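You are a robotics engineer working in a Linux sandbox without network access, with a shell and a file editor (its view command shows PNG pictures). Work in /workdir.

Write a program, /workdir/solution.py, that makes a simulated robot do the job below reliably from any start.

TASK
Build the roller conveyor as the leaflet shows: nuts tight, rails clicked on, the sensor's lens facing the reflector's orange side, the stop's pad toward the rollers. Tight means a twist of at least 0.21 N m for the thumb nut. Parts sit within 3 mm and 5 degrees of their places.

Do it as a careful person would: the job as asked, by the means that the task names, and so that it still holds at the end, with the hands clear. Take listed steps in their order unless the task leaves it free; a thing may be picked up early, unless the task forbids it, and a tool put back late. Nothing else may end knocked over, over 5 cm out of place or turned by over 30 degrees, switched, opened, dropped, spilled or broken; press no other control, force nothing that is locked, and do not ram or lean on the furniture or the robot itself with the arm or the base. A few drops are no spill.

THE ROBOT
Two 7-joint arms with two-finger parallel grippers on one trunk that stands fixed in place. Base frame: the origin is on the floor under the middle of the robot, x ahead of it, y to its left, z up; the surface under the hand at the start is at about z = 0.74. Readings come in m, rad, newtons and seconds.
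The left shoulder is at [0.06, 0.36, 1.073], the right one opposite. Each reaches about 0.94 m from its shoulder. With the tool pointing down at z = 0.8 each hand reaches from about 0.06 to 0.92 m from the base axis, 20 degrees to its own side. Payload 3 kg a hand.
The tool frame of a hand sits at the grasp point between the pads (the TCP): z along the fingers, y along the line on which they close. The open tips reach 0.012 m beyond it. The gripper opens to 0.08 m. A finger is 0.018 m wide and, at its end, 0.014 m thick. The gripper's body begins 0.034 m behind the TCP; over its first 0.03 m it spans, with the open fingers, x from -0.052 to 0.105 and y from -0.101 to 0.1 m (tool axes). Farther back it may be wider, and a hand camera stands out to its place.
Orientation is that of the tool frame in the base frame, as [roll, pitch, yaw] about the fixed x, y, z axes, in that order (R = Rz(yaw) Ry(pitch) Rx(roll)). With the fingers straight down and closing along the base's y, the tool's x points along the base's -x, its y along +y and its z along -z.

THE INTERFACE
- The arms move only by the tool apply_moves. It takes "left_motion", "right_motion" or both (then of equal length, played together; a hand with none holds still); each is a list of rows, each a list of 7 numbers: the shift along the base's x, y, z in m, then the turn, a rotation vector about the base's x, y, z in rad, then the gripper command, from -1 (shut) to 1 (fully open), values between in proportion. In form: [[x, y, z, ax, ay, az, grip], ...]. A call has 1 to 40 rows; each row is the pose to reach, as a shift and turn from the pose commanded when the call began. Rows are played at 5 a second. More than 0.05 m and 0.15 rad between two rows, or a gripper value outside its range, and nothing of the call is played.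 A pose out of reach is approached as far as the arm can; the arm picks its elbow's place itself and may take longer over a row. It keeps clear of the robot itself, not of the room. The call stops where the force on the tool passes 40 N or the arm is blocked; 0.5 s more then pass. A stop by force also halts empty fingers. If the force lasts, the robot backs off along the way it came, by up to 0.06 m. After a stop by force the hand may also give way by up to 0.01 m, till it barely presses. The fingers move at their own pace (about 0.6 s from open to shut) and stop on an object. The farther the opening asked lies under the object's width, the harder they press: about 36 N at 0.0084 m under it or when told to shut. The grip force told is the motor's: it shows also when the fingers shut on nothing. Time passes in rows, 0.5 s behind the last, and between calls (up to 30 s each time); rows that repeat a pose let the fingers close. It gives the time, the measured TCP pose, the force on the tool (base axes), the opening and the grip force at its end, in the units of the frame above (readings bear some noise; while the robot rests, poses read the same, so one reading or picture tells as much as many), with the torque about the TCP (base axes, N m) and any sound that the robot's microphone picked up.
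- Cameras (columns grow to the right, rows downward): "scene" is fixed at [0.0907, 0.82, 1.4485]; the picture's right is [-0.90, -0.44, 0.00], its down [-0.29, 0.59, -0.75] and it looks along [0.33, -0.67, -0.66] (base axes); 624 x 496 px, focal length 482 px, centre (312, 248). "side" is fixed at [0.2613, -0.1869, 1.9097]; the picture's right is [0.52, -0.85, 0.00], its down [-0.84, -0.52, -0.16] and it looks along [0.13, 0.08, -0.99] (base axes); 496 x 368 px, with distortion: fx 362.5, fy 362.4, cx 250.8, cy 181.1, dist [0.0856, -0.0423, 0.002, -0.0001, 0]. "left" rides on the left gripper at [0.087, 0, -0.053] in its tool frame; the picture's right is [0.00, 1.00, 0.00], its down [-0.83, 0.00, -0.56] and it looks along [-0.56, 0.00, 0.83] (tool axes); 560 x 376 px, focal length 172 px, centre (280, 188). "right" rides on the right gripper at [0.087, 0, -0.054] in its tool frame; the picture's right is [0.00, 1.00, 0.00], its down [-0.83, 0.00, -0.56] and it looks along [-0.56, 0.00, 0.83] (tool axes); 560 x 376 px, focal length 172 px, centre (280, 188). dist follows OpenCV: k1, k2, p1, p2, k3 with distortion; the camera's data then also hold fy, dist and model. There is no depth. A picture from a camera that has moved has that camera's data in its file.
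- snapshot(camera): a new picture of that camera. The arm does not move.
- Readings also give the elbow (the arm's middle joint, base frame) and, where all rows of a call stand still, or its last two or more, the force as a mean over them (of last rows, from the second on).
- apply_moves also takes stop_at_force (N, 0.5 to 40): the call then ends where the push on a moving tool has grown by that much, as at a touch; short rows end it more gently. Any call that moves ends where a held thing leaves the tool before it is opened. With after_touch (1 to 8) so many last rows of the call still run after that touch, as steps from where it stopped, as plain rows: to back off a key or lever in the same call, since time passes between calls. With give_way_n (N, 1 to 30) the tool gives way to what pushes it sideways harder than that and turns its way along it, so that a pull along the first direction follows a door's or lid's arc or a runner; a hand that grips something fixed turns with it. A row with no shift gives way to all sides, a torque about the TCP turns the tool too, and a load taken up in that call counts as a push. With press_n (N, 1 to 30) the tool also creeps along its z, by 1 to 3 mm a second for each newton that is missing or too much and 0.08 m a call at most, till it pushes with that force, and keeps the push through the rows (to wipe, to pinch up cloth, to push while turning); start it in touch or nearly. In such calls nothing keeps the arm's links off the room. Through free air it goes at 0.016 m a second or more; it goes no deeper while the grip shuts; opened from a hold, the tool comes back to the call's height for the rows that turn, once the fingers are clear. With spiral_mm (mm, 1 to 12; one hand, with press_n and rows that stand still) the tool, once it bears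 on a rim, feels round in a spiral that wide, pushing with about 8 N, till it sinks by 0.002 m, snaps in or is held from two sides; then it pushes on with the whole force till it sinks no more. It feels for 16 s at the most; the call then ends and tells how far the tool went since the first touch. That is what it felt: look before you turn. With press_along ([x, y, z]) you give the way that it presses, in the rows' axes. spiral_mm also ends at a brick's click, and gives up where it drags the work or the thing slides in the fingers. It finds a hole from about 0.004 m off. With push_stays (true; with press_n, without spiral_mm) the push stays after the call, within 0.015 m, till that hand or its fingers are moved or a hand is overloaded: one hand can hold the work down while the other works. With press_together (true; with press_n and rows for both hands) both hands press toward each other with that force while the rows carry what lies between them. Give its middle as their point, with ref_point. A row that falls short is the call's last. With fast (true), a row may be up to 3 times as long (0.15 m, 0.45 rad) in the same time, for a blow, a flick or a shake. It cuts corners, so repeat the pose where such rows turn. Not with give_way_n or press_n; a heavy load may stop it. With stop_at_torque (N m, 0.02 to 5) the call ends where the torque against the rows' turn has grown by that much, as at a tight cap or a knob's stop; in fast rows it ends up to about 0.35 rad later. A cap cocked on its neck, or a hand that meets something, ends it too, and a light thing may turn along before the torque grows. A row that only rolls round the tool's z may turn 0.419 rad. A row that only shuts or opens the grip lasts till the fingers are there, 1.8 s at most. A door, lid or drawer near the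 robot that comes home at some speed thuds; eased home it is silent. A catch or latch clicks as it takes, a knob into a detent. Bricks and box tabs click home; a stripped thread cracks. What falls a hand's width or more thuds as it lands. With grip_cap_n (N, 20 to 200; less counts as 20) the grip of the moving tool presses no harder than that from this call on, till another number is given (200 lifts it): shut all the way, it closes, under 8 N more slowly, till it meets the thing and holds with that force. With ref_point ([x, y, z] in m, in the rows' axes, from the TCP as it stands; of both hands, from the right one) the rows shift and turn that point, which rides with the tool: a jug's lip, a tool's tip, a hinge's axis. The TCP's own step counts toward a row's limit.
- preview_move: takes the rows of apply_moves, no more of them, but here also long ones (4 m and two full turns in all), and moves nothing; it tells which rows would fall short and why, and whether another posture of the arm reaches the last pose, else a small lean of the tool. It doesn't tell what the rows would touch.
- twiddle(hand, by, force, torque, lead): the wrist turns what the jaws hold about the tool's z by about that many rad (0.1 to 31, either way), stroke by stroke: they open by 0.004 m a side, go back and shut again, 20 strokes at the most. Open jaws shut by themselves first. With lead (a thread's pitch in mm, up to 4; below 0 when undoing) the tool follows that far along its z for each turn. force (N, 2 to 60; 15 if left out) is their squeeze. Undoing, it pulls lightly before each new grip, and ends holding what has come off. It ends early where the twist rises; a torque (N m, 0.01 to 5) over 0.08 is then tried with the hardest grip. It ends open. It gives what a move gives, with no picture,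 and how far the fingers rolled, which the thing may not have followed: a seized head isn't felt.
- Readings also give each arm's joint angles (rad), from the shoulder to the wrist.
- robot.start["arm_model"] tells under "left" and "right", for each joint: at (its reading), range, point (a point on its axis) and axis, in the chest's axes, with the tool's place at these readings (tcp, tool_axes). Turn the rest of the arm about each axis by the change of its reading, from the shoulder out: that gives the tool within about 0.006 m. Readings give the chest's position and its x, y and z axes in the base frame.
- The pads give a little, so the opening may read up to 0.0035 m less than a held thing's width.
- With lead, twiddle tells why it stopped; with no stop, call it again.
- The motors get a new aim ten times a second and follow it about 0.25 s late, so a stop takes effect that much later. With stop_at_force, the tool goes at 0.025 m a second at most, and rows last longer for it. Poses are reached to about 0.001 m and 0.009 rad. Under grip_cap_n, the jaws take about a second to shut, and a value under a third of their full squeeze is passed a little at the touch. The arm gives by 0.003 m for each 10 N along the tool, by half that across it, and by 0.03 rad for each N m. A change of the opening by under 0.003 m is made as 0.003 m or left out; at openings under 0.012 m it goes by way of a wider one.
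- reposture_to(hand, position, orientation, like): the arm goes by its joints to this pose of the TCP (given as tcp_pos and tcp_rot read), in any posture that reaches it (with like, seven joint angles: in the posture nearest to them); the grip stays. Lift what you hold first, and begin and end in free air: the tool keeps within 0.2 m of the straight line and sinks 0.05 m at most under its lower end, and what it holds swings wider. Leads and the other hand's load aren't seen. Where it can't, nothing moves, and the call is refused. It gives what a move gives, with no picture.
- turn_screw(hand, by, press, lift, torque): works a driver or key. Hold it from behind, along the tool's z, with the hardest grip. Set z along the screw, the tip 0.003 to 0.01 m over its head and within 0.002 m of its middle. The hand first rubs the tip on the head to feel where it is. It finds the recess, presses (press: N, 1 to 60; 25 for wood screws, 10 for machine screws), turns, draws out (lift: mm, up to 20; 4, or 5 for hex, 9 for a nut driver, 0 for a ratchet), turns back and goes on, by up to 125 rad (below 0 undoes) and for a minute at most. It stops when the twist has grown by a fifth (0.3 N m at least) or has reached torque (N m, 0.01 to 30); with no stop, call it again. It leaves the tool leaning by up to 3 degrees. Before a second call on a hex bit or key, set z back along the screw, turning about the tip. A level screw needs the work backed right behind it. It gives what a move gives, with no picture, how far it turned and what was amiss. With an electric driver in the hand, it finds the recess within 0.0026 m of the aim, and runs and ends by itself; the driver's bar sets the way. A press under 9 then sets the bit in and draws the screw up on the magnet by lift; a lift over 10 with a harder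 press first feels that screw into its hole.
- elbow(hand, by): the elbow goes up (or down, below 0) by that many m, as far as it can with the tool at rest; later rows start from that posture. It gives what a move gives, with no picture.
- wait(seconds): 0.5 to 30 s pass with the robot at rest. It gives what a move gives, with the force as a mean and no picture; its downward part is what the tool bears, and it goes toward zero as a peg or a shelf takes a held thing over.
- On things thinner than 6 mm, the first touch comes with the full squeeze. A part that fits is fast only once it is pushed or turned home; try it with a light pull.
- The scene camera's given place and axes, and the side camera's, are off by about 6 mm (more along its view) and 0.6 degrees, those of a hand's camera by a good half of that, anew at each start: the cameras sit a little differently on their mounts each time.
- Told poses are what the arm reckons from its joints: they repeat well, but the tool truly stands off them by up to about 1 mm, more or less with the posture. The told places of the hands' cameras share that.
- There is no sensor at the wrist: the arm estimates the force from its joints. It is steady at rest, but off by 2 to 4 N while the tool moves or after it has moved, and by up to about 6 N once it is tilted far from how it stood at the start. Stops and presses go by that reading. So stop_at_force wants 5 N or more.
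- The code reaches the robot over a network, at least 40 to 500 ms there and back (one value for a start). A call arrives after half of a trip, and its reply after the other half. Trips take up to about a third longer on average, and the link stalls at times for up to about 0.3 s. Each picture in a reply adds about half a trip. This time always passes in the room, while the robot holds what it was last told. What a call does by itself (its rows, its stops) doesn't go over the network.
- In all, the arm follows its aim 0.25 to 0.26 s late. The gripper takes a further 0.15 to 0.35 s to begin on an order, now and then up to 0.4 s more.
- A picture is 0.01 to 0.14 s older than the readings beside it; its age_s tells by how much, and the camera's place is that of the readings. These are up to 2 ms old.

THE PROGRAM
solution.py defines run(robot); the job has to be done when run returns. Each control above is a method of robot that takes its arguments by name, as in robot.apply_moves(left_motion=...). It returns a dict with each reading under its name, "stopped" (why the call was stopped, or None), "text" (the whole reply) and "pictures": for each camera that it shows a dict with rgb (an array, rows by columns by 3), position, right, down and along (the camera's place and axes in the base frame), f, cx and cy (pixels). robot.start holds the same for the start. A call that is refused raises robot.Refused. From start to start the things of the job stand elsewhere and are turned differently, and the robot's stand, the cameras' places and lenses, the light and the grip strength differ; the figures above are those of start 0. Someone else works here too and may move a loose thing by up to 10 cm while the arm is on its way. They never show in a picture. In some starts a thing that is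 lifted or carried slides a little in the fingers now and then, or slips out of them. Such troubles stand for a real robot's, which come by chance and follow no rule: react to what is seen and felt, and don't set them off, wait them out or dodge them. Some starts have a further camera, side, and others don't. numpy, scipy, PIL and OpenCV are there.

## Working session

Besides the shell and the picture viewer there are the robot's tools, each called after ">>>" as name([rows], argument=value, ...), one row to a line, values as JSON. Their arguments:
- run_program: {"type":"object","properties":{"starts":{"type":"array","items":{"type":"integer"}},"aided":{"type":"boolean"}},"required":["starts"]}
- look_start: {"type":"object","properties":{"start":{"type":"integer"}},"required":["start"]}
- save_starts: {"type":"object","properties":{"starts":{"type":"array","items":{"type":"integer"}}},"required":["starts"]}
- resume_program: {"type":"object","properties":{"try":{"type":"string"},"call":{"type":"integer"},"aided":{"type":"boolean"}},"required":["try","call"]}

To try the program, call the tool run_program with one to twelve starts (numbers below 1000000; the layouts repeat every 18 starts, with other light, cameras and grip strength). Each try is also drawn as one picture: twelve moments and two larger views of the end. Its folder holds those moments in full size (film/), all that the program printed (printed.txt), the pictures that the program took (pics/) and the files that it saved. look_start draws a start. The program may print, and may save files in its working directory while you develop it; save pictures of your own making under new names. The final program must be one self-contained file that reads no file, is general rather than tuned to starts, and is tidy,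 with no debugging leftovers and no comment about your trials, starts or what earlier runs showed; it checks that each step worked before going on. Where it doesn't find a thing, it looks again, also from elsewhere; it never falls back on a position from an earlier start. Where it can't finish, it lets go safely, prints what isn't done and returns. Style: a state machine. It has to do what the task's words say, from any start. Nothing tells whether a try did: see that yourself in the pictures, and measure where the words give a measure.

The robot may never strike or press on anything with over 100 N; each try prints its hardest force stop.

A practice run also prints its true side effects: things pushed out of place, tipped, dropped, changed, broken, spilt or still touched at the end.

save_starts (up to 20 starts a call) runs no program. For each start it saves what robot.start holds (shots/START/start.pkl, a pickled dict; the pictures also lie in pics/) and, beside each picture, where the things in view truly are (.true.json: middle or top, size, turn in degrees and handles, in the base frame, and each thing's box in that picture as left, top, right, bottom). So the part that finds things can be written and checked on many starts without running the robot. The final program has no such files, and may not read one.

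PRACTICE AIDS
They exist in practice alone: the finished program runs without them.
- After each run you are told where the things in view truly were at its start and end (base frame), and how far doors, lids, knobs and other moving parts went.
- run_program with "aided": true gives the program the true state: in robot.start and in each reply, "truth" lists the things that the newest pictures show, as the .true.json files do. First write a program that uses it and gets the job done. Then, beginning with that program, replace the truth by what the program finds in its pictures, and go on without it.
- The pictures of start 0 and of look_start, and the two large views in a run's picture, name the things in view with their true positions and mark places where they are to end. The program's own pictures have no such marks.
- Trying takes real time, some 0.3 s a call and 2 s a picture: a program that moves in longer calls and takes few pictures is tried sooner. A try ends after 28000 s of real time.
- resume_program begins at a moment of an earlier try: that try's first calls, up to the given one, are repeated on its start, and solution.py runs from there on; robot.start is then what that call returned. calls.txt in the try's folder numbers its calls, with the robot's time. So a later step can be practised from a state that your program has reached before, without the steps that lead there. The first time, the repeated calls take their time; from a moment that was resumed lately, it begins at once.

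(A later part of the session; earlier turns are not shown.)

```bash
cd /workdir && cat src/60_world.py src/70_arm.py
```

```text
# ---------------------------------------------------------------- what is known of the bench

HULLS = {kind: boxes_of(solids) for kind, solids in SOLIDS.items()}
STOCK = {"frame": 2, "rail": 2, "rubber roller": 2, "sensor": 1, "stop": 1, "nut": 2, "steel roller": 6, "reflector": 1}
LEEWAY = {"frame": (5, 5, 1, 1, 0.5, 3), "rail": (6, 3, 4, 1, 1.5, 1.5), "nut": (4, 4, 4, 2, 2, 0.01)} | {
    kind: (9, 4, 1, 0.01, 2, 6) for kind in ROLLERS} | {kind: (5, 5, 5, 12, 12, 16) for kind in POSTS}
STANDING_LEEWAY = (5, 5, 5, 0.5, 0.5, 20)
GRASP_LEEWAY, SLIDE_LEEWAY = (0.8, 0.5, 0.6, 0.3, 0.8, 0.3), (4, 0.3, 5, 0.1, 6, 0.1)
LOW_HEIGHTS, ALL_HEIGHTS = (-1, 9), (-1, 9, 33, 56)
PLAUSIBLE, CONVINCING = 0.19, 0.27


class Part:
    def __init__(self, kind, pose, merit=1.0):
        self.kind, self.pose, self.merit = kind, pose, merit

    @property
    def convincing(self):
        return self.merit > CONVINCING * (1.6 if self.kind == "frame" else 1)

    @property
    def middle(self):
        return apply(self.pose, SOLIDS[self.kind][0].boxes.middles[0])

    @property
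    def boxes(self):
        return HULLS[self.kind].moved(self.pose)

    @property
    def body(self):
        """The main solid, without what may be stuck into other things."""
        return SOLIDS[self.kind][0].boxes.moved(self.pose)


def nearest_views(views, place, count):
    showing = [view for view in views if view.shows(place[None])[0]]
    return sorted(showing, key=lambda view: norm((view.eye - place) * (1.5, 1.5, 1)))[:count]


def merit_of(kind, pose, views, others):
    """How convincingly the views show such a part in this pose."""
    solids = SOLIDS[kind]
    return edge_support(solids, pose, views, others) * np.sqrt(colour_support(solids, pose, views, others))


def examine(kind, pose, views, others, doubt):
    """The merit and pose of the best match near a guess; doubt scales how far off the guess may be."""
    views = nearest_views(views, Part(kind, pose).middle, 5)
    standing = kind in POSTS and abs(pose[2, 2]) > 0.97
    leeway = np.multiply(STANDING_LEEWAY if standing else LEEWAY[kind], doubt)
    reaches = {"frame": (2, 1)}.get(kind, np.geomspace(7 * doubt, 1.2, 3))
    if kind in LYING:
        pose, leeway, reaches = hunt(SOLIDS[kind], pose, views, others, leeway), leeway / 2, (1,)
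    pose = fit(SOLIDS[kind], pose, views, others, leeway, reaches)
    return merit_of(kind, pose, views, others), pose


def examine_held(kind, held, view):
    """How a part sits in the tool frame: about as it was taken, unless a slide explains the picture much better."""
    solids, pose, pivot = SOLIDS[kind], view.tool @ held, inv(held)
    stayed, slid = (fit(solids, guess, [view], NOTHING, GRASP_LEEWAY, (1.5, 1, 0.7), pivot)
                    for guess in (pose, hunt(solids, pose, [view], NOTHING, SLIDE_LEEWAY, pivot)))
    better = edge_support(solids, slid, [view], NOTHING) > 1.25 * edge_support(solids, stayed, [view], NOTHING)
    return inv(view.tool) @ (slid if better else stayed)


def settled(kind, pose, ground):
    """The ways in which a lying part comes to rest near this pose: on its body alone, or on its pins too."""
    found, level = [], flat(*place_of(pose), np.arctan2(pose[1, 0], pose[0, 0]))
    half, radius, slopes = SOLIDS[kind][0].boxes.spans()[:, 0].max(), -HULLS[kind].lowest(), np.linspace(-0.4, 0.4, 161)
    for length in {half, HULLS[kind].corners()[..., 0].max()}:
        along = np.linspace(1 - length, length - 1, int(length))
        tops = ground.tops(apply(level, along[:, None] * EX + 10 * EZ)) + np.where(abs(along) < half, radius, 2.5)
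        heights = (tops - slopes[:, None] * along).max(1)
        best = (heights + abs(slopes)).argmin()
        lying = shift(z=heights[best] - pose[2, 3]) @ level @ turn(-np.arctan(slopes[best]) * EY)
        found += [lying] * all(abs(lying - other).max() > 0.05 for other in found)
    return found


def rests(kind, pose, others, slack):
    """Whether a part in this pose neither hovers nor sinks into anything."""
    part = Part(kind, pose)
    return part.body.clearance(others) > -slack and part.boxes.clearance(others) < slack


class World:
    """The parts that have been seen, the jobs that they serve, and what else stands about."""

    def __init__(self):
        self.parts, self.jobs = [], leaflet_jobs()
        # Until the leaflet has been found, all the room behind the plate is left to it.
        self.leaflet, self.clutter = leaflet_at(150, 0, 0, 330), NOTHING

    @property
    def loose(self):
        return [part for part in self.parts if all(job.part is not part for job in self.jobs)]

    def known(self, *but):
        return Boxes.join([FIXTURES, self.leaflet] + [part.boxes for part in self.parts if part not in but])

    def obstacles(self, *but):
        return Boxes.join([self.known(*but), TABLE_SLAB, self.clutter])

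    def add(self, part):
        self.parts.append(part)
        for job in self.jobs:
            if job.part is None and job.takes(part):
                job.part = part

    def forget(self, part):
        self.parts = [other for other in self.parts if other is not part]
        for job in self.jobs:
            if job.part is part:
                job.part = None

    def missing(self, kind):
        return STOCK[kind] - sum(part.kind == kind for part in self.parts)

    def sighting(self, part, views, doubt):
        """The part as these views show it near its last known pose."""
        merit, pose = examine(part.kind, part.pose, views, self.known(part), doubt)
        return Part(part.kind, pose, merit)

    def candidates(self, kind, views, area, heights):
        others = self.known()
        ground = Boxes.join([others, TABLE_SLAB])
        poses, found = guesses(kind, views, area, others, heights), []
        for doubts in ((1.0, 0.4) if kind in ROLLERS else (1.0,), (1.0,), (0.4,)):
            if kind in LYING:
                poses = [lying for pose in poses for lying in settled(kind, pose, ground)]
            found += [examine(kind, pose, views, others, doubt)
                      for pose in poses if rests(kind, pose, ground, 16) for doubt in doubts]
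            poses = strongest([pair for pair in found if rests(kind, pair[1], ground, 6)], 3 + 4 * self.missing(kind))
        return sorted((pair for pair in found if rests(kind, pair[1], ground, 3)), key=lambda pair: -pair[0])

    def find_missing(self, views, area, heights):
        for kind in filter(self.missing, STOCK):
            for merit, pose in self.candidates(kind, views, area, heights):
                part = Part(kind, pose, merit)
                if merit > PLAUSIBLE and self.missing(kind) and part.body.clearance(self.known()) > -3:
                    self.add(part)

    def review(self, sought, views):
        """Takes in what close views show of a sought part and of the loose parts round it."""
        reach = 130 + np.ptp(sought.boxes.corners(), axis=(0, 1)).max() / 2
        area = np.clip([sought.middle[:2] - reach, sought.middle[:2] + reach], *TABLE_TOP)
        neighbours = [part for part in self.loose if norm((part.middle - sought.middle)[:2]) < reach]
        doubted = [part for part in neighbours if self.sighting(part, views, 0.3).merit < PLAUSIBLE]
        for part in doubted:
            self.forget(part)
        seen = self.sighting(sought, views, 1.0)
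        if any(job.takes(seen) for job in self.jobs if job.part is None) or seen.boxes.clearance(self.obstacles()) < 3:
            if seen.convincing:
                self.add(seen)
            elif seen.merit > PLAUSIBLE:
                doubted.append(seen)
        self.find_missing(views, area, ALL_HEIGHTS)
        for part in doubted:
            if self.missing(part.kind):
                self.add(part)


# ---------------------------------------------------------------- the arms

WRIST_BACK, WRIST_ASIDE = 207.0, 88.0
SPAN_LIMITS, SPAN_EASY = (220.0, 713.0), (250.0, 690.0)
TWIST_LIMIT, TWIST_EASY = 2.7, 2.3
WRIST = Block(58, 58, 58).boxes
HEADROOM = Block(*zip(*TABLE_TOP), (0, 74)).boxes
COLUMN = Block(85, 95, (-340, 80)).boxes


class Arm:
    """One arm with its hand and camera. All poses are those of the tool, in the bench frame."""

    def __init__(self, robot, readings, hand):
        self.robot, self.readings, self.hand = robot, readings, hand
        self.side = 1 if hand == "left" else -1
        self.bench, self.mount = shift(z=SURFACE - TABLE), np.eye(4)
        self.told_shoulder = 1000 * np.add(readings["chest position"], readings["arm_model"][hand]["point"][0])
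        self.told_aim, self.opening = self.told_pose, FULL_OPENING
        self.sounds = ""

    @property
    def told_pose(self):
        pose = shift(*np.multiply(self.readings[self.hand + "_tcp_pos"], 1000))
        pose[:3, :3] = Rotation.from_euler("xyz", self.readings[self.hand + "_tcp_rot"]).as_matrix()
        return pose

    @property
    def pose(self):
        return inv(self.bench) @ self.told_pose

    @property
    def aim(self):
        return inv(self.bench) @ self.told_aim

    @property
    def shoulder(self):
        return (self.told_shoulder - self.bench[:3, 3]) @ self.bench[:3, :3]

    @property
    def width(self):
        return 1000 * self.readings[self.hand + "_grip_width"]

    @property
    def resting_pose(self):
        return tool_pose(self.shoulder + (290, 140 * self.side, -25))

    def wrist(self, pose):
        behind = pose[:3, 3] - WRIST_BACK * pose[:3, 2]
        inward = self.shoulder - behind
        return behind + WRIST_ASIDE * unit(inward - inward @ pose[:3, 2] * pose[:3, 2])

    def span(self, pose):
        return norm(self.wrist(pose) - self.shoulder)

    def middle_yaw(self, pose):
        """The yaw at which the last joint would stand in the middle of its range."""
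        out = pose[:3, 3] - WRIST_BACK * pose[:3, 2] - self.shoulder
        return np.arctan2(out[1], out[0]) - self.side * np.pi / 4

    def twist(self, pose):
        return wrap(yaw_of(pose @ DOWN) - self.middle_yaw(pose))

    def strain(self, pose):
        """0 for a pose that the arm takes with ease, more near its limits, infinite beyond them."""
        span, twist = self.span(pose), abs(self.twist(pose))
        across = (self.shoulder[1] - pose[1, 3]) * self.side - 0.5 * (pose[0, 3] - self.shoulder[0])
        if not SPAN_LIMITS[0] < span < SPAN_LIMITS[1] or twist > TWIST_LIMIT or across > 400:
            return np.inf
        return (max(0, SPAN_EASY[0] - span, span - SPAN_EASY[1]) / 20 + max(0, twist - TWIST_EASY) * 2
                + max(0, across - 250) / 150)

    def boxes(self, pose):
        return Boxes.join([HAND.moved(pose), WRIST.moved(shift(*self.wrist(pose)))])

    def within_reach(self, pose):
        for _ in range(40):
            span = self.span(pose)
            excess = span - np.clip(span, SPAN_LIMITS[0] + 5, SPAN_LIMITS[1])
            if abs(excess) < 0.5:
                break
            pose = shift(*-excess * unit((self.wrist(pose) - self.shoulder) * (1, 1, 0))) @ pose
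        return pose

    def line(self, start, goal, step=44.0, swing=0.125):
        """Poses on the straight way to the goal; the hand turns the way round that its last joint allows."""
        def coordinates(pose):
            yaw = self.middle_yaw(pose) + self.twist(pose)
            return np.r_[pose[:3, 3], turn_of(pose @ DOWN @ turn(-yaw * EZ))[:2], yaw]
        first, last = coordinates(start), coordinates(goal)
        count = int(np.ceil(max(1, norm((last - first)[:3]) / step, norm((last - first)[3:]) / swing)))
        return [shift(*at[:3]) @ turn((at[3], at[4], 0)) @ turn(at[5] * EZ) @ DOWN
                for at in np.linspace(first, last, count + 1)[1:]]

    def row(self, pose, opening):
        gap = gap_between(self.told_aim, self.bench @ pose)
        return [float(value) for value in (*gap[:3] / 1000, *gap[3:], 2 * opening / FULL_OPENING - 1)]

    def call(self, control, **arguments):
        try:
            reply = getattr(self.robot, control)(**arguments)
        except self.robot.Refused as refusal:
            raise StepFailed(f"{control} was refused: {refusal}") from refusal
        self.readings.update(reply)
        self.sounds += str(reply.get("heard") or "")
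        return reply

    def reaches(self, poses):
        """Whether the robot says that the arm can go through these poses in turn."""
        way = [pose for start, goal in zip([self.aim] + poses, poses) for pose in self.line(start, goal, 250, 1.0)]
        rows = [self.row(self.within_reach(pose), self.opening) for pose in way[:40]]
        return "fall short" not in self.call("preview_move", **{self.hand + "_motion": rows})["text"]

    def play(self, poses, openings=None, **options):
        """Goes through the poses; returns why the robot stopped short, or None."""
        steps = list(zip(poses, openings or itertools.repeat(self.opening)))
        while steps:
            rows = list(itertools.takewhile(lambda row: norm(row[3:6]) < 2.9, itertools.starmap(self.row, steps[:40])))
            stopped = self.call("apply_moves", **{self.hand + "_motion": rows}, **options)["stopped"]
            (pose, self.opening), steps = steps[len(rows) - 1], steps[len(rows):]
            self.told_aim = self.told_pose if stopped else self.bench @ pose
            if stopped:
                return stopped
        return None

    def follow(self, poses):
        """Goes through poses in free air and makes sure that the tool arrives."""
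        for _ in range(3):
            if stopped := self.play(poses + poses[-1:]):
                raise StepFailed(f"the {self.hand} arm was stopped: {stopped}")
            miss = gap_between(self.told_aim, self.told_pose)
            arrived = norm(miss[:3]) < 2 and norm(miss[3:]) < 0.02
            self.told_aim = nudged(self.told_aim, miss * (0.3 if arrived else 1))
            if arrived:
                return
            poses = self.line(self.aim, poses[-1], 20)
        raise StepFailed(f"the {self.hand} arm falls short")

    def go(self, goal, step=30.0):
        self.follow(self.line(self.aim, goal, step))

    def feel(self, goal, force, step=4.0):
        """Goes slowly toward the goal until something resists; returns how much of the way is left."""
        way = unit(place_of(goal) - place_of(self.aim))
        stopped = self.play(self.line(self.aim, goal, step), stop_at_force=force)
        left = (place_of(goal) - place_of(self.pose)) @ way
        if stopped:
            self.told_aim = self.bench @ shift(*-left * way) @ goal
        return left

    def travel(self, goal, obstacles, load=()):
        """Goes up, across and down to the goal, no higher than the hand and its load (boxes) need."""
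        far = norm((place_of(goal) - place_of(self.aim))[:2]) > 120
        obstacles = Boxes.join([obstacles, COLUMN.moved(shift(*self.shoulder))] + [HEADROOM] * bool(far))
        tips = Boxes.join([fingers(round(max(self.opening, self.width))), *load])
        start = self.aim
        for height in np.arange(min(start[2, 3], goal[2, 3]), 400, 20):
            up, over = (self.within_reach(raised(pose, height - pose[2, 3])) if height > pose[2, 3] else pose
                        for pose in (start, goal))
            across = [self.within_reach(pose) for pose in self.line(up, over)[:-1]] + [over]
            if all(Boxes.join([self.boxes(pose), tips.moved(pose)]).clearance(obstacles, 20) > 16 for pose in across):
                level = [pose for ends in zip([up] + across, across) for pose in self.line(*ends, 46, 0.135)]
                rise = self.line(start, up, 25) + [up] if height > start[2, 3] else []
                fall = [over] + self.line(over, goal, 30) if height > goal[2, 3] else []
                return self.follow(rise + level + fall)
        raise StepFailed("there is no free way")

    def grip(self, opening):
        self.play([self.aim], [opening])

    def view_of(self, picture):
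        return View(picture, self.told_pose, self.width, self.bench, self.mount)

    def look(self):
        return self.view_of(self.call("snapshot", camera=self.hand)["pictures"][self.hand])

    def look_from(self, eye, yaw, pitch, obstacles):
        """Takes a picture from as near this place of the camera as reach and obstacles allow."""
        avoided = Boxes.join([obstacles, HEADROOM])
        for _ in range(30):
            pose = tool_pose(eye, yaw * DEG, pitch * DEG) @ shift(*-CAMERA_PLACE)
            excess = np.sign(self.span(pose) - np.clip(self.span(pose), *SPAN_EASY))
            hindered = Boxes.join([self.boxes(pose), fingers(FULL_OPENING).moved(pose)]).clearance(avoided, 30) < 22
            overwound = np.sign(self.twist(pose)) * (abs(self.twist(pose)) > TWIST_EASY)
            if not (excess or hindered or overwound):
                break
            eye = eye - 8 * excess * unit((eye - self.shoulder) * (1, 1, 0)) + hindered * np.array([-10, 0, 10])
            yaw, pitch = yaw - 10 * overwound, pitch - 4 * excess * np.cos(yaw * DEG)
        self.opening = FULL_OPENING
        self.travel(pose, obstacles)
        return self.look()
```

```bash
cd /workdir && cat src/80_plan.py
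```

```text
# ---------------------------------------------------------------- choosing how to take a part and where to put it

Grasp = collections.namedtuple("Grasp", "tool width cost")
Move = collections.namedtuple("Move", "cost arm part grasp spin opening goal release job")
Fastening = collections.namedtuple("Fastening", "cost arm tool job")

HOVER = 40.0
STROKE, STROKE_OPENING = 47 * DEG, 35
DETOUR = 3.5


def grasps_at(anchor, yaw, width, pitches, stand_offs, cost=0.0):
    """Grasps from above that close across the anchor; stand_offs: the cost of each distance of the TCP from it."""
    return [Grasp(tool_pose(anchor, yaw + flip, pitch * DEG) @ shift(z=-stand_off), width, cost + extra)
            for flip in (0, np.pi) for pitch in {*pitches, *np.negative(pitches)}
            for stand_off, extra in stand_offs.items()]


@functools.lru_cache(maxsize=None)
def grasps_of(kind):
    if kind == "frame":
        sets = [grasps_at((x, 0, 44), 0, 4, (0, 10, 20), {0: 0, 7: 1}, abs(x) / 25) for x in (-35, 0, 35)]
    elif kind == "rail":
        sets = [grasps_at((x, 0, 0), 0, 12, (0, 10, 20), {7.5: 0, 12: 0.6, 16: 2}, abs(x) / 35)
                for x in range(-90, 91, 30)]
    elif kind == "nut":
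        sets = [grasps_at((0, 0, 0), 0, 27, (0, 8, 16, 26), {12: 0, 15.5: 1.5})]
    elif kind in ROLLERS:
        sets = [grasps_at((x, 0, 0), 0, 20, (0, 14, 28), {7: 0, 10: 0.6}, abs(x) / 25) for x in (-27, -14, 0, 14, 27)]
        sets.append(grasps_at((0, 0, 0), np.pi / 2, 76, (0,), {17.6: 2.5}))
    else:
        head = boxes_of(SOLIDS[kind][:1] + SOLIDS[kind][2:]).corners().reshape(-1, 3)
        middle, size = (head.min(0) + head.max(0)) / 2, np.ptp(head, axis=0)
        sets = [grasps_at(middle * (0, 1, 1), 0, size[1], range(0, 151, 15), {9: 0, 15: 0.4, 2: 0.3}),
                grasps_at(middle, np.pi / 2, size[0], range(0, 151, 15), {9: 0, 2: 0.3}, 0.7)]
    return [grasp for grasp in sum(sets, []) if HAND.moved(grasp.tool).clearance(HULLS[kind]) > 4]


def spins_of(kind):
    """Turns that leave a part looking the same."""
    if kind in ROLLERS:
        return [turn(angle * DEG * EX) for angle in (0, -13, 13, -26, 26, -40, 40)]
    return [turn(angle * DEG * EZ) for angle in range(0, 180, 15)] if kind == "nut" else [np.eye(4)]


def backed_off(tool, by):
    """The tool drawn away from a grasp: as straight up as its pads allow."""
    return shift(*by * unit(EZ - tool[2, 1] * tool[:3, 1])) @ tool


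def ease(arm, tool):
    """What a pose and the hover above it cost the arm."""
    lean = np.arccos(min(1, -tool[2, 2])) / DEG
    return (lean / 28) ** 2 + max(arm.strain(tool), arm.strain(backed_off(tool, HOVER))) if lean < 62 else np.inf


def room_for(arm, tool, width, obstacles, margins):
    """The cost of how close the hand comes to things, and the best of the openings that the margins offer."""
    poses = (tool, backed_off(tool, 20))
    body = Boxes.join(map(arm.boxes, poses)).clearance(obstacles, 12)
    best = (np.inf, None)
    for margin, extra in margins.items() if body > 3 else ():
        opening = int(min(FULL_OPENING, max(12, width + margin)))
        if extra < best[0]:
            gap = Boxes.join(map(fingers(opening).moved, poses)).clearance(obstacles, 4)
            if gap > 0.5:
                best = min(best, (extra + (4 - gap) ** 2 / 5 + (12 - body) ** 2 / 35, opening))
    return best


def near(boxes, place, reach=330):
    return boxes[(abs(boxes.middles - place) < boxes.spans() + reach).all(1)]


def lifts_freely(part, obstacles):
    """Whether the part can rise without taking anything along."""
    least = min(0, part.boxes.clearance(obstacles)) - 0.7
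    return all(part.boxes.moved(shift(z=z)).clearance(obstacles, 3) > (least if z < 24 else 1.5)
               for z in range(8, 90, 10))


class Planner:
    def __init__(self, world, arms):
        self.world, self.arms = world, arms
        self.busy = None
        self.mishaps = collections.Counter()

    def effort(self, arm, tool):
        """A small cost for the time that it takes to get there."""
        return 0.5 * (arm is not self.busy) + 0.05 * abs(arm.twist(tool) - arm.twist(arm.aim))

    def moves(self, part, goal, obstacles, job=None, slack=0.0):
        """The best ways to take the part to the goal in one go, cheapest first."""
        there, here = near(obstacles, place_of(goal)), near(obstacles, part.middle)
        if not lifts_freely(part, here[here.middles[:, 2] + here.spans()[:, 2] > part.body.lowest()]):
            return []
        flips = (0, np.pi) if part.kind in LYING else (0,)
        goals = [goal @ turn(flip * EZ) @ spin for flip in flips for spin in spins_of(part.kind)]
        grasps = grasps_of(part.kind)

        @functools.lru_cache(maxsize=None)
        def placings(arm, number):
            found = []
            for cost, k in sorted((ease(arm, pose @ grasps[number].tool), k) for k, pose in enumerate(goals)):
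                if cost < min([total + 0.2 for total, _, _ in found], default=np.inf):
                    tight, release = room_for(arm, goals[k] @ grasps[number].tool, grasps[number].width, there,
                                              {12: 0, 8: 0.05, 4: 0.1})
                    found += [(cost + tight, goals[k], release)] * bool(release)
            return found

        picks = [(grasp.cost + self.mishaps[part.kind, number] + ease(arm, part.pose @ spin @ grasp.tool),
                  arm, number, spin)
                 for arm in self.arms if norm((arm.shoulder - part.middle)[:2]) < 930
                 for number, grasp in enumerate(grasps) for spin in spins_of(part.kind)]
        moves, bound = [], 20.0
        for cost, arm, number, spin in sorted(picks, key=lambda pick: pick[0]):
            if cost > bound:
                break
            tool = part.pose @ spin @ grasps[number].tool
            tight, opening = room_for(arm, tool, grasps[number].width, here, {14: 0, 9: 0.4, 5: 1.3})
            cost += tight + self.effort(arm, tool)
            for more, pose, release in placings(arm, number) if cost < bound else ():
                more += 0.05 * abs(arm.twist(tool) - arm.twist(pose @ grasps[number].tool))
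                moves.append(Move(cost + more, arm, part, number, spin, opening, pose, release, job))
                bound = min(bound, cost + more + slack)
        return sorted(moves, key=lambda move: move.cost)

    def first_in_reach(self, moves):
        for move in moves[:4] + moves[4::max(1, len(moves) // 12)]:
            grasp = grasps_of(move.part.kind)[move.grasp].tool
            tools = (move.part.pose @ move.spin @ grasp, move.goal @ grasp)
            poses = [backed_off(tool, by) for tool in tools for by in (80, 0, 80)]
            if move.arm is not self.busy or move.arm.reaches(poses):
                return move
        return None

    def obstacles_at(self, job):
        """What will stand on the bench when the job's turn comes, loose parts left aside."""
        earlier = self.world.jobs[:self.world.jobs.index(job)]
        return Boxes.join([self.world.obstacles(*self.world.loose)]
                          + [Part(other.kind, other.seat).boxes for other in earlier if other.part is None])

    def later_cost(self, part):
        """What it will cost to fit the part from where it lies, once its turn has come."""
        job = next((job for job in self.world.jobs if job.kind == part.kind and job.part is None), None)
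        moves = self.moves(part, raised(job.seat, job.drop), self.obstacles_at(job)) if job else []
        return moves[0].cost if moves else 20.0

    def resting_poses(self, part):
        """Poses for the part on free places of the table, the handiest first."""
        table = Overhead([], TABLE_TOP, TABLE, 5.0)
        things = Boxes.join([self.world.known(part), self.world.clutter, CONVEYOR.grown(25)])
        room = 5 * ndimage.distance_transform_edt(np.pad(table.outside(things, 300), 1))[1:-1, 1:-1]
        spots = table.grid[::3, ::3].reshape(-1, 3) * (1, 1, 0)
        costs = norm(spots - part.middle) + norm(spots) + 3 * np.maximum(spots[:, 0] - 120, 0)
        reach = np.min([norm((spots - arm.shoulder)[:, :2]) for arm in self.arms], 0)
        costs += 6 * abs(reach - np.clip(reach, 380, 700))
        tall = part.kind not in LYING
        for other in self.world.loose + [Part(job.kind, job.seat) for job in self.world.jobs if tall]:
            if other is not part and (tall or other.kind not in LYING):
                costs += 10 * np.maximum(140 - norm((spots - other.middle)[:, :2]), 0)
        attitudes = [np.eye(4)]
        if part.kind in POSTS and part.pose[2, 2] < 0.7:
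            attitudes = [pose for pose in ATTITUDES[part.kind] if pose[2, 0] > -0.5 and pose[2, 2] > -0.5
                         and pose[2, 2] - part.pose[2, 2] < 1.5]
        found = []
        for attitude, yaw in itertools.product(attitudes, np.arange(4 if tall else 2) * np.pi / 2):
            corners = HULLS[part.kind].moved(turn(yaw * EZ) @ attitude).corners().reshape(-1, 3)
            middle = np.r_[(corners.min(0) + corners.max(0))[:2] / 2, corners[:, 2].min() - TABLE]
            least = ndimage.minimum_filter(room, np.int32(np.ptp(corners[:, :2], axis=0) / 5) + 1)[::3, ::3].ravel()
            totals = np.where(least > 24, costs + 8 * np.maximum(45 - least, 0), np.inf)
            for _ in range(3):
                best = totals.argmin()
                if np.isfinite(totals[best]):
                    found.append((-totals[best], flat(*spots[best] - middle, yaw) @ attitude))
                totals[norm(spots - spots[best]) < 120] = np.inf
        return strongest(found, 24)

    def aside(self, part, obstacles):
        """The move to a free place from where the part can be fitted later; or None."""
        options = []
        for rank, pose in enumerate(self.resting_poses(part)):
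            if moves := self.moves(part, pose, obstacles, slack=0.5):
                later = self.later_cost(Part(part.kind, pose)) + 0.1 * rank
                options += [move._replace(cost=move.cost + later) for move in moves[:3]]
            if options and rank >= min(move.cost for move in options) * 2 - 4:
                break
        return self.first_in_reach(sorted(options, key=lambda move: move.cost))

    def fitting(self, job, parts, obstacles_for):
        """The move that fits the handiest of the parts; or None."""
        goal = raised(job.seat, job.drop)
        moves = [move for part in parts for move in self.moves(part, goal, obstacles_for(part), job, slack=1.0)]
        return self.first_in_reach(sorted(moves, key=lambda move: move.cost))

    def fastening(self, job, obstacles):
        """The handiest pose of a hand in the middle of its strokes on a nut, or with its tips on a rail; or None."""
        if job.kind == "nut":
            height, yaws, sweep = 13.5, (0, 180), np.linspace(-STROKE, STROKE, 9)
        else:
            height, yaws, sweep = HULLS["rail"].highest() + TIP, (0, 90, 180, 270), (0,)
        options = []
        for arm, yaw, pitch in itertools.product(self.arms, yaws, (0, -4, 4, -8, 8)):
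            tool = tool_pose(place_of(job.seat) + height * EZ, yaw * DEG, pitch * DEG)
            poses = [swivelled(tool, angle) for angle in sweep]
            if Boxes.join(map(arm.boxes, poses)).clearance(obstacles) > 4:
                cost = max(map(arm.strain, poses)) + abs(pitch) / 3 + self.effort(arm, tool)
                options += [Fastening(cost + self.mishaps[job, arm], arm, tool, job)] * bool(np.isfinite(cost))
        return min(options, key=lambda option: option.cost, default=None)

    def unblocked(self, plan, places, spared=()):
        """What plan(ignored parts) gives, unless loose parts near the places hinder: then the move of one of them."""
        best = plan(())
        if best and best.cost < DETOUR or len(spared) > 3:
            return best
        distances = {part: min(norm((part.boxes.middles - place)[:, :2]).min() for place in places)
                     for part in self.world.loose if part not in spared}
        neighbours = sorted((part for part in distances if distances[part] < 170),
                            key=lambda part: (part.kind not in POSTS, distances[part]))
        groups = [[part] for part in neighbours] + [neighbours[:count + 1] for count in range(1, len(neighbours))]
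        for group in groups:
            free = plan(group)
            if free and (not best or free.cost + DETOUR * len(group) < best.cost):
                if move := self.cleared(group[-1], spared):
                    return move
        return best

    def cleared(self, part, spared=()):
        """The move that sets the part aside, or first one that is in its way; or None."""
        return self.unblocked(lambda ignored: self.aside(part, self.world.obstacles(part, *ignored)),
                              [part.middle], (*spared, part))

    def in_the_way(self, job):
        """The loose parts that lie where the job's part goes, or that it would shut in."""
        space = CONVEYOR if job.kind == "frame" else Part(job.kind, job.seat).boxes
        for part in self.world.loose:
            gap = part.boxes.clearance(space, 120)
            if part.kind != job.kind and (gap < 4 or job.kind == "frame" and gap < 120 and self.later_cost(part) > 9):
                yield part

    def next_step(self, job):
        """The move or the fastening that brings the job forward."""
        world = self.world
        if job.part:
            step = self.unblocked(lambda ignored: self.fastening(job, world.obstacles(*ignored)), [place_of(job.seat)])
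        else:
            parts = sorted((part for part in world.loose if part.kind == job.kind), key=lambda part: norm(part.middle))
            steps = itertools.chain(map(self.cleared, self.in_the_way(job)), self.fittings(job, parts),
                                    map(self.cleared, parts))
            step = next(filter(None, steps), None)
        if step is None:
            raise StepFailed(f"no way found for the {job.name}")
        return step

    def fittings(self, job, parts):
        """Steps toward fitting one of the parts: an easy one if there is any, else whatever it takes."""
        best = self.fitting(job, parts, self.world.obstacles)
        yield best if best and best.cost < DETOUR + 1 else None
        for part in [best.part] if best else parts:
            yield self.unblocked(
                lambda ignored: self.fitting(job, [part], lambda own: self.world.obstacles(own, *ignored)),
                [part.middle, place_of(job.seat)], (part,))
```

```bash
cd /workdir && cat src/90_machine.py
```

```text
# ---------------------------------------------------------------- the state machine

# Where the left hand's camera looks from (place, yaw, pitch); the right one's are mirrored.
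PLATE_LOOKS = (((-20, 30, 227), 0, 20), ((-20, 80, 177), -90, 0), ((30, 40, 177), -160, 0), ((-80, -30, 172), 45, 0),
               ((-50, 110, 197), 0, -15), ((-60, 120, 160), -45, 10), ((-70, -60, 200), 20, 0))
TABLE_LOOKS = tuple(((x, y, 237), 0, pitch) for x, pitch, ys in ((50, 20, (120, 295, 470)), (-160, 30, (470, 295, 120)))
                    for y in ys)
CLOSE_LOOKS = ((-50, -75, 175), (-115, 0, 175), (-50, 75, 175))
DRIFT_LEEWAY = (1.5, 1.5, 1.5, 0.3, 0.3, 0.4)
PROBES = ((0, 0), (1.3, 0), (-1.3, 0), (0, 1.3), (0, -1.3))
TOUCH, RAIL_PUSH, NUT_TWIST = 11, 32, 0.32
NUT_STROKES, NUT_PINCH = 24, 22.5
MOST_FAILURES = 7


class Builder:
    """Each state is a method that does one step, checks it and returns the next state."""

    def __init__(self, robot):
        readings = dict(robot.start)
        self.arms = [Arm(robot, readings, hand) for hand in HANDS]
        self.world = World()
        self.planner = Planner(self.world, self.arms)
        self.ready, self.false_starts, self.inspections = False, 0, 0
        self.views = []
        self.job = self.step = self.held = self.target = self.sought = None

    def run(self):
        state = self.find_plate
        while state:
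            try:
                state = state()
            except StepFailed as failure:
                print(f"{state.__name__}: {failure}")
                state = self.recover if state != self.retire else None
        undone = [job.name for job in self.world.jobs if not job.done]
        print("Not done: " + ", ".join(undone) if undone else "The conveyor is built.")

    # ------------------------------------------------------------ helpers

    def use(self, arm):
        """Gives the bench to this arm; the other one goes to its rest."""
        for other in self.arms:
            if other is not arm and norm(gap_between(other.aim, other.resting_pose)) > 30:
                other.travel(other.resting_pose, self.world.obstacles())
        self.planner.busy = arm
        return arm

    def tour(self, arm, looks):
        for eye, yaw, pitch in looks:
            yield self.use(arm).look_from(np.multiply(eye, (1, arm.side, 1)), yaw * arm.side, pitch,
                                          self.world.obstacles())

    def look_around(self, place):
        """Close views of a place on the bench, by the arm that gets there more easily."""
        place = place * (1, 1, 0)
        arm = self.use(min(self.arms, key=lambda arm: abs(norm((arm.shoulder - place) * (1, 1.5, 0)) - 400)
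                           - 150 * (arm is self.planner.busy)))
        return [arm.look_from(place + offset, 0, 5, self.world.obstacles()) for offset in CLOSE_LOOKS]

    def seek(self, part):
        """Looks for a part where it should be and round about; returns whether it has been found."""
        views = self.look_around(part.middle)
        self.world.forget(part)
        missing = self.world.missing(part.kind)
        self.world.review(part, views)
        return self.world.missing(part.kind) < missing

    def load(self):
        return [HULLS[self.step.part.kind].moved(self.held)]

    def holds_part(self):
        return -3.5 < self.step.arm.width - grasps_of(self.step.part.kind)[self.step.grasp].width < 2.5

    def withdraw(self, arm):
        arm.follow(arm.line(arm.aim, backed_off(arm.aim, HOVER), 14))

    # ------------------------------------------------------------ getting to know the bench

    def find_plate(self):
        bench = locate_plate([arm.look() for arm in self.arms])
        if bench is None:
            for arm in self.arms:
                arm.go(tool_pose(arm.shoulder + (420 + 40 * self.false_starts, -190 * arm.side, -60)))
            raise StepFailed("the plate is not in view")
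        for arm in self.arms:
            arm.bench = arm.bench @ bench
        return self.calibrate

    def calibrate(self):
        """Each arm measures the plate's hole grid in its own reckoning, then looks over its half of the table."""
        self.views = []
        for arm in self.arms:
            views = []
            for view in self.tour(arm, PLATE_LOOKS):
                views.append(view)
                if len(views) > 3 and (found := calibrate(views, arm.bench)):
                    break
            else:
                raise StepFailed(f"the {arm.hand} camera does not make out the plate's holes")
            arm.bench, arm.mount = found
            for view in views:
                view.place(*found)
            self.views += views + list(self.tour(arm, TABLE_LOOKS))
        return self.take_stock

    def take_stock(self):
        world = self.world
        world.leaflet = find_leaflet(self.views) or world.leaflet
        world.find_missing(self.views, TABLE_TOP, LOW_HEIGHTS)
        world.clutter = find_clutter(self.views, world.known().grown(12))
        self.ready = True
        for part in sorted(world.parts, key=lambda part: part.middle[1]):
            if not part.convincing:
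                self.seek(part)
        if any(map(world.missing, STOCK)):
            self.search_table()
        world.clutter = find_clutter(self.views, world.known().grown(12))
        return self.choose

    def search(self):
        sought, self.sought = self.sought, None
        return self.choose if self.seek(sought) else self.search_table

    def search_table(self):
        """Goes over the table again, lower and from other places, until nothing is missing."""
        views, chance = [], np.random.default_rng(sum(job.failures for job in self.world.jobs))
        for arm in sorted(self.arms, key=lambda arm: arm is not self.planner.busy):
            looks = [(np.add(eye, (*chance.uniform(-40, 40, 2), -40)), yaw, pitch)
                     for eye, yaw, pitch in PLATE_LOOKS[:1] + TABLE_LOOKS]
            views += self.tour(arm, looks)
            self.world.find_missing(views, TABLE_TOP, ALL_HEIGHTS)
            if not any(map(self.world.missing, STOCK)):
                break
        return self.choose

    def choose(self):
        self.job = next((job for job in self.world.jobs if not job.done), None)
        if self.job is None:
            return self.inspect
        if self.job.failures >= MOST_FAILURES:
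            return self.retire
        if not self.job.part and all(part.kind != self.job.kind for part in self.world.loose):
            self.job.failures += 2
            return self.search_table
        self.step = self.planner.next_step(self.job)
        self.job.failures += 0.2
        if self.step.arm is not self.planner.busy:
            self.use(self.step.arm)
            if isinstance(self.step, Move) and not self.planner.first_in_reach([self.step]):
                return self.choose
        if isinstance(self.step, Move):
            return self.approach
        return self.screw if self.job.kind == "nut" else self.press

    # ------------------------------------------------------------ moving one part

    def grasp_pose(self):
        move = self.step
        return move.part.pose @ move.spin @ grasps_of(move.part.kind)[move.grasp].tool

    def approach(self):
        """Looks at the part from aside and from just above the grasp."""
        arm, part, obstacles = self.step.arm, self.step.part, self.world.obstacles()
        hover = backed_off(self.grasp_pose(), HOVER)
        yaw = yaw_of(hover @ DOWN)
        eyes = apply(flat(*part.middle[:2], part.boxes.highest(), yaw), [(-110, -50, 125), (-110, 50, 125)])
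        views = [arm.look_from(min(eyes, key=lambda eye: abs(norm(eye - arm.shoulder) - 500)), yaw / DEG, 5, obstacles)]
        arm.opening = self.step.opening
        arm.travel(hover, obstacles)
        seen = self.world.sighting(part, views + [arm.look()], 0.5)
        if not seen.convincing and (seen.merit < PLAUSIBLE or seen.merit < 0.8 * part.merit):
            self.sought = part
            raise StepFailed(f"the {part.kind} is not where it was")
        moved = norm(seen.boxes.corners() - part.boxes.corners()).max()
        part.pose, part.merit = seen.pose, seen.merit
        return self.grasp if moved < 7 else self.choose

    def grasp(self):
        move, tool = self.step, self.grasp_pose()
        arm, part = move.arm, move.part
        self.sought = part
        self.planner.mishaps[part.kind, move.grasp] += 1
        arm.go(backed_off(tool, 24))
        if arm.feel(tool, TOUCH) > 2.5:
            raise StepFailed(f"the fingers met something at the {part.kind}")
        arm.grip(0)
        if not self.holds_part():
            arm.grip(move.opening)
            raise StepFailed(f"the fingers did not close on the {part.kind}")
        self.planner.mishaps[part.kind, move.grasp] -= 1
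        self.world.forget(part)
        # The jaws square the part up between them; along the pads it stays where it was.
        slide = place_of(inv(arm.pose) @ tool) * (1, 0, 1)
        self.held = shift(*slide) @ inv(grasps_of(part.kind)[move.grasp].tool)
        return self.carry

    def carry(self):
        arm = self.step.arm
        arm.travel(raised(self.step.goal @ inv(self.held), 30), self.world.obstacles(), self.load())
        return self.align

    def align(self):
        """Sees how the part sits in the fingers and how the hand stands to the plate."""
        arm, kind = self.step.arm, self.step.part.kind
        view = arm.look()
        if not self.holds_part():
            raise StepFailed(f"the {kind} has slipped")
        before = self.load()[0].corners()
        self.held = examine_held(kind, self.held, view)
        slid = norm(self.load()[0].corners() - before).max()
        hiding = Boxes.join([self.world.known()[1:], self.load()[0].moved(view.tool)])
        plate = fit([PLATE], np.eye(4), [view], hiding, DRIFT_LEEWAY, (1.5, 1)) if self.step.job else np.eye(4)
        self.target = plate @ self.step.goal @ inv(self.held)
        return self.set_down if slid < 8 else self.carry

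    def set_down(self):
        """Lowers the part until it rests; if it is held up on a rim, tries a little to each side."""
        arm, kind = self.step.arm, self.step.part.kind
        beyond = 0 if self.step.job and kind in ROLLERS else 4
        for probe in PROBES:
            target = shift(*probe) @ self.target
            arm.go(raised(target, 20))
            short = arm.feel(raised(target, -beyond), TOUCH, 3) - beyond
            if not self.holds_part():
                raise StepFailed(f"the {kind} has slipped")
            if short < 3:
                return self.release
            arm.go(raised(target, 20))
        raise StepFailed(f"the {kind} does not go into its place")

    def release(self):
        move = self.step
        move.arm.grip(move.release)
        self.held, self.sought = None, Part(move.part.kind, move.goal)
        if move.job:
            self.sought.pose = raised(move.job.seat, move.job.drop * (move.job.kind == "nut"))
        self.withdraw(move.arm)
        return self.check

    def check(self):
        move = self.step
        seen = self.world.sighting(self.sought, [move.arm.look()], 0.4)
        if not seen.convincing or move.job and not move.job.takes(seen):
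            return self.search
        self.world.add(seen)
        self.sought = None
        return self.choose

    # ------------------------------------------------------------ making parts fast

    def stroke(self, count):
        """Turns the nut on with light pinches that slip once it is down."""
        arm, tool = self.step.arm, self.step.tool
        sweep = [swivelled(tool, angle) for angle in np.linspace(STROKE, -STROKE, 5)]
        poses = sweep + sweep[-1:] + sweep[::-1] + sweep[:1]
        openings = [NUT_PINCH] * 6 + [STROKE_OPENING] * 6
        for _ in range(0, count, 3):
            if stopped := arm.play(poses * 3, openings * 3, fast=True):
                raise StepFailed(f"the hand was stopped at the nut: {stopped}")

    def screw(self):
        arm, tool, job = self.step.arm, self.step.tool, self.step.job
        arm.opening = STROKE_OPENING
        arm.travel(raised(swivelled(tool, STROKE), HOVER), self.world.obstacles())
        self.sought = job.part
        if arm.feel(swivelled(tool, STROKE), TOUCH) > 2.5:
            raise StepFailed("the fingers met something at the nut")
        self.stroke(round(NUT_STROKES * np.clip((job.part.pose[2, 3] - NUT_TIGHT + 1) / job.drop, 0, 1)))
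        tight = 0
        for _ in range(10):
            arm.go(swivelled(tool, 20 * DEG))
            reply = arm.call("twiddle", hand=arm.hand, by=0.7, lead=1, force=60, torque=NUT_TWIST)
            arm.told_aim = arm.told_pose
            tight = tight + 1 if "torque asked" in str(reply["stopped"]) else 0
            if tight == 2:
                job.fast, job.part.pose, self.sought = True, job.seat, None
                self.withdraw(arm)
                return self.choose
            if not tight:
                arm.go(swivelled(tool, STROKE))
                self.stroke(3)
        raise StepFailed(f"the {job.name} does not come tight")

    def press(self):
        arm, tool, job = self.step.arm, self.step.tool, self.step.job
        arm.opening = 0
        arm.travel(raised(tool, 25), self.world.obstacles())
        arm.go(raised(tool, 4))
        arm.feel(raised(tool, -18), RAIL_PUSH, 1.2)
        self.withdraw(arm)
        job.fast = "snap" in arm.sounds or "click" in arm.sounds
        arm.sounds = ""
        if not job.fast:
            self.sought = job.part
            raise StepFailed(f"the {job.name} did not click")
        return self.choose

    # ------------------------------------------------------------ the end, and mishaps

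    def inspect(self):
        """Looks the conveyor over; a part that is not seen in its place is sought and fitted again."""
        self.inspections += 1
        views = [view for y in (-110, 110) for view in self.look_around(np.array([0, y, 0]))]
        for job in self.world.jobs:
            if job.part and self.inspections < 3:
                seen = self.world.sighting(job.part, views, 0.4)
                if seen.merit < PLAUSIBLE or not job.takes(seen):
                    self.seek(job.part)
        return self.retire if all(job.done for job in self.world.jobs) else self.choose

    def recover(self):
        if not self.ready:
            self.false_starts += 1
            for arm in self.arms:
                arm.bench = shift(z=SURFACE - TABLE)
            return self.find_plate if self.false_starts < 4 else None
        arm = self.planner.busy
        (self.job or self.world.jobs[-1]).failures += 1
        if self.held is not None and self.holds_part():
            move = self.step
            self.planner.mishaps[move.part.kind, move.grasp] += 1
            if move.cost is not None:
                self.step = move._replace(cost=None, goal=move.part.pose @ move.spin, release=move.opening, job=None)
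                return self.carry
            self.step = move._replace(goal=self.lower(arm))
            return self.release
        if self.held is not None:
            self.sought, self.held = Part(self.step.part.kind, arm.pose @ self.held), None
            arm.opening = FULL_OPENING
        if self.sought is None:
            return self.choose
        return self.back_away

    def lower(self, arm):
        """Lowers the held part onto whatever is under it; returns its pose there."""
        arm.feel(raised(arm.aim, TABLE - self.load()[0].moved(arm.aim).lowest()), TOUCH)
        return arm.pose @ self.held

    def back_away(self):
        arm = self.planner.busy
        if arm.opening < arm.width - 1:
            arm.grip(min(arm.width + 8, FULL_OPENING))
        arm.feel(backed_off(arm.aim, 25), 2 * TOUCH)
        return self.search

    def retire(self):
        self.use(None)


def run(robot):
    Builder(robot).run()
```

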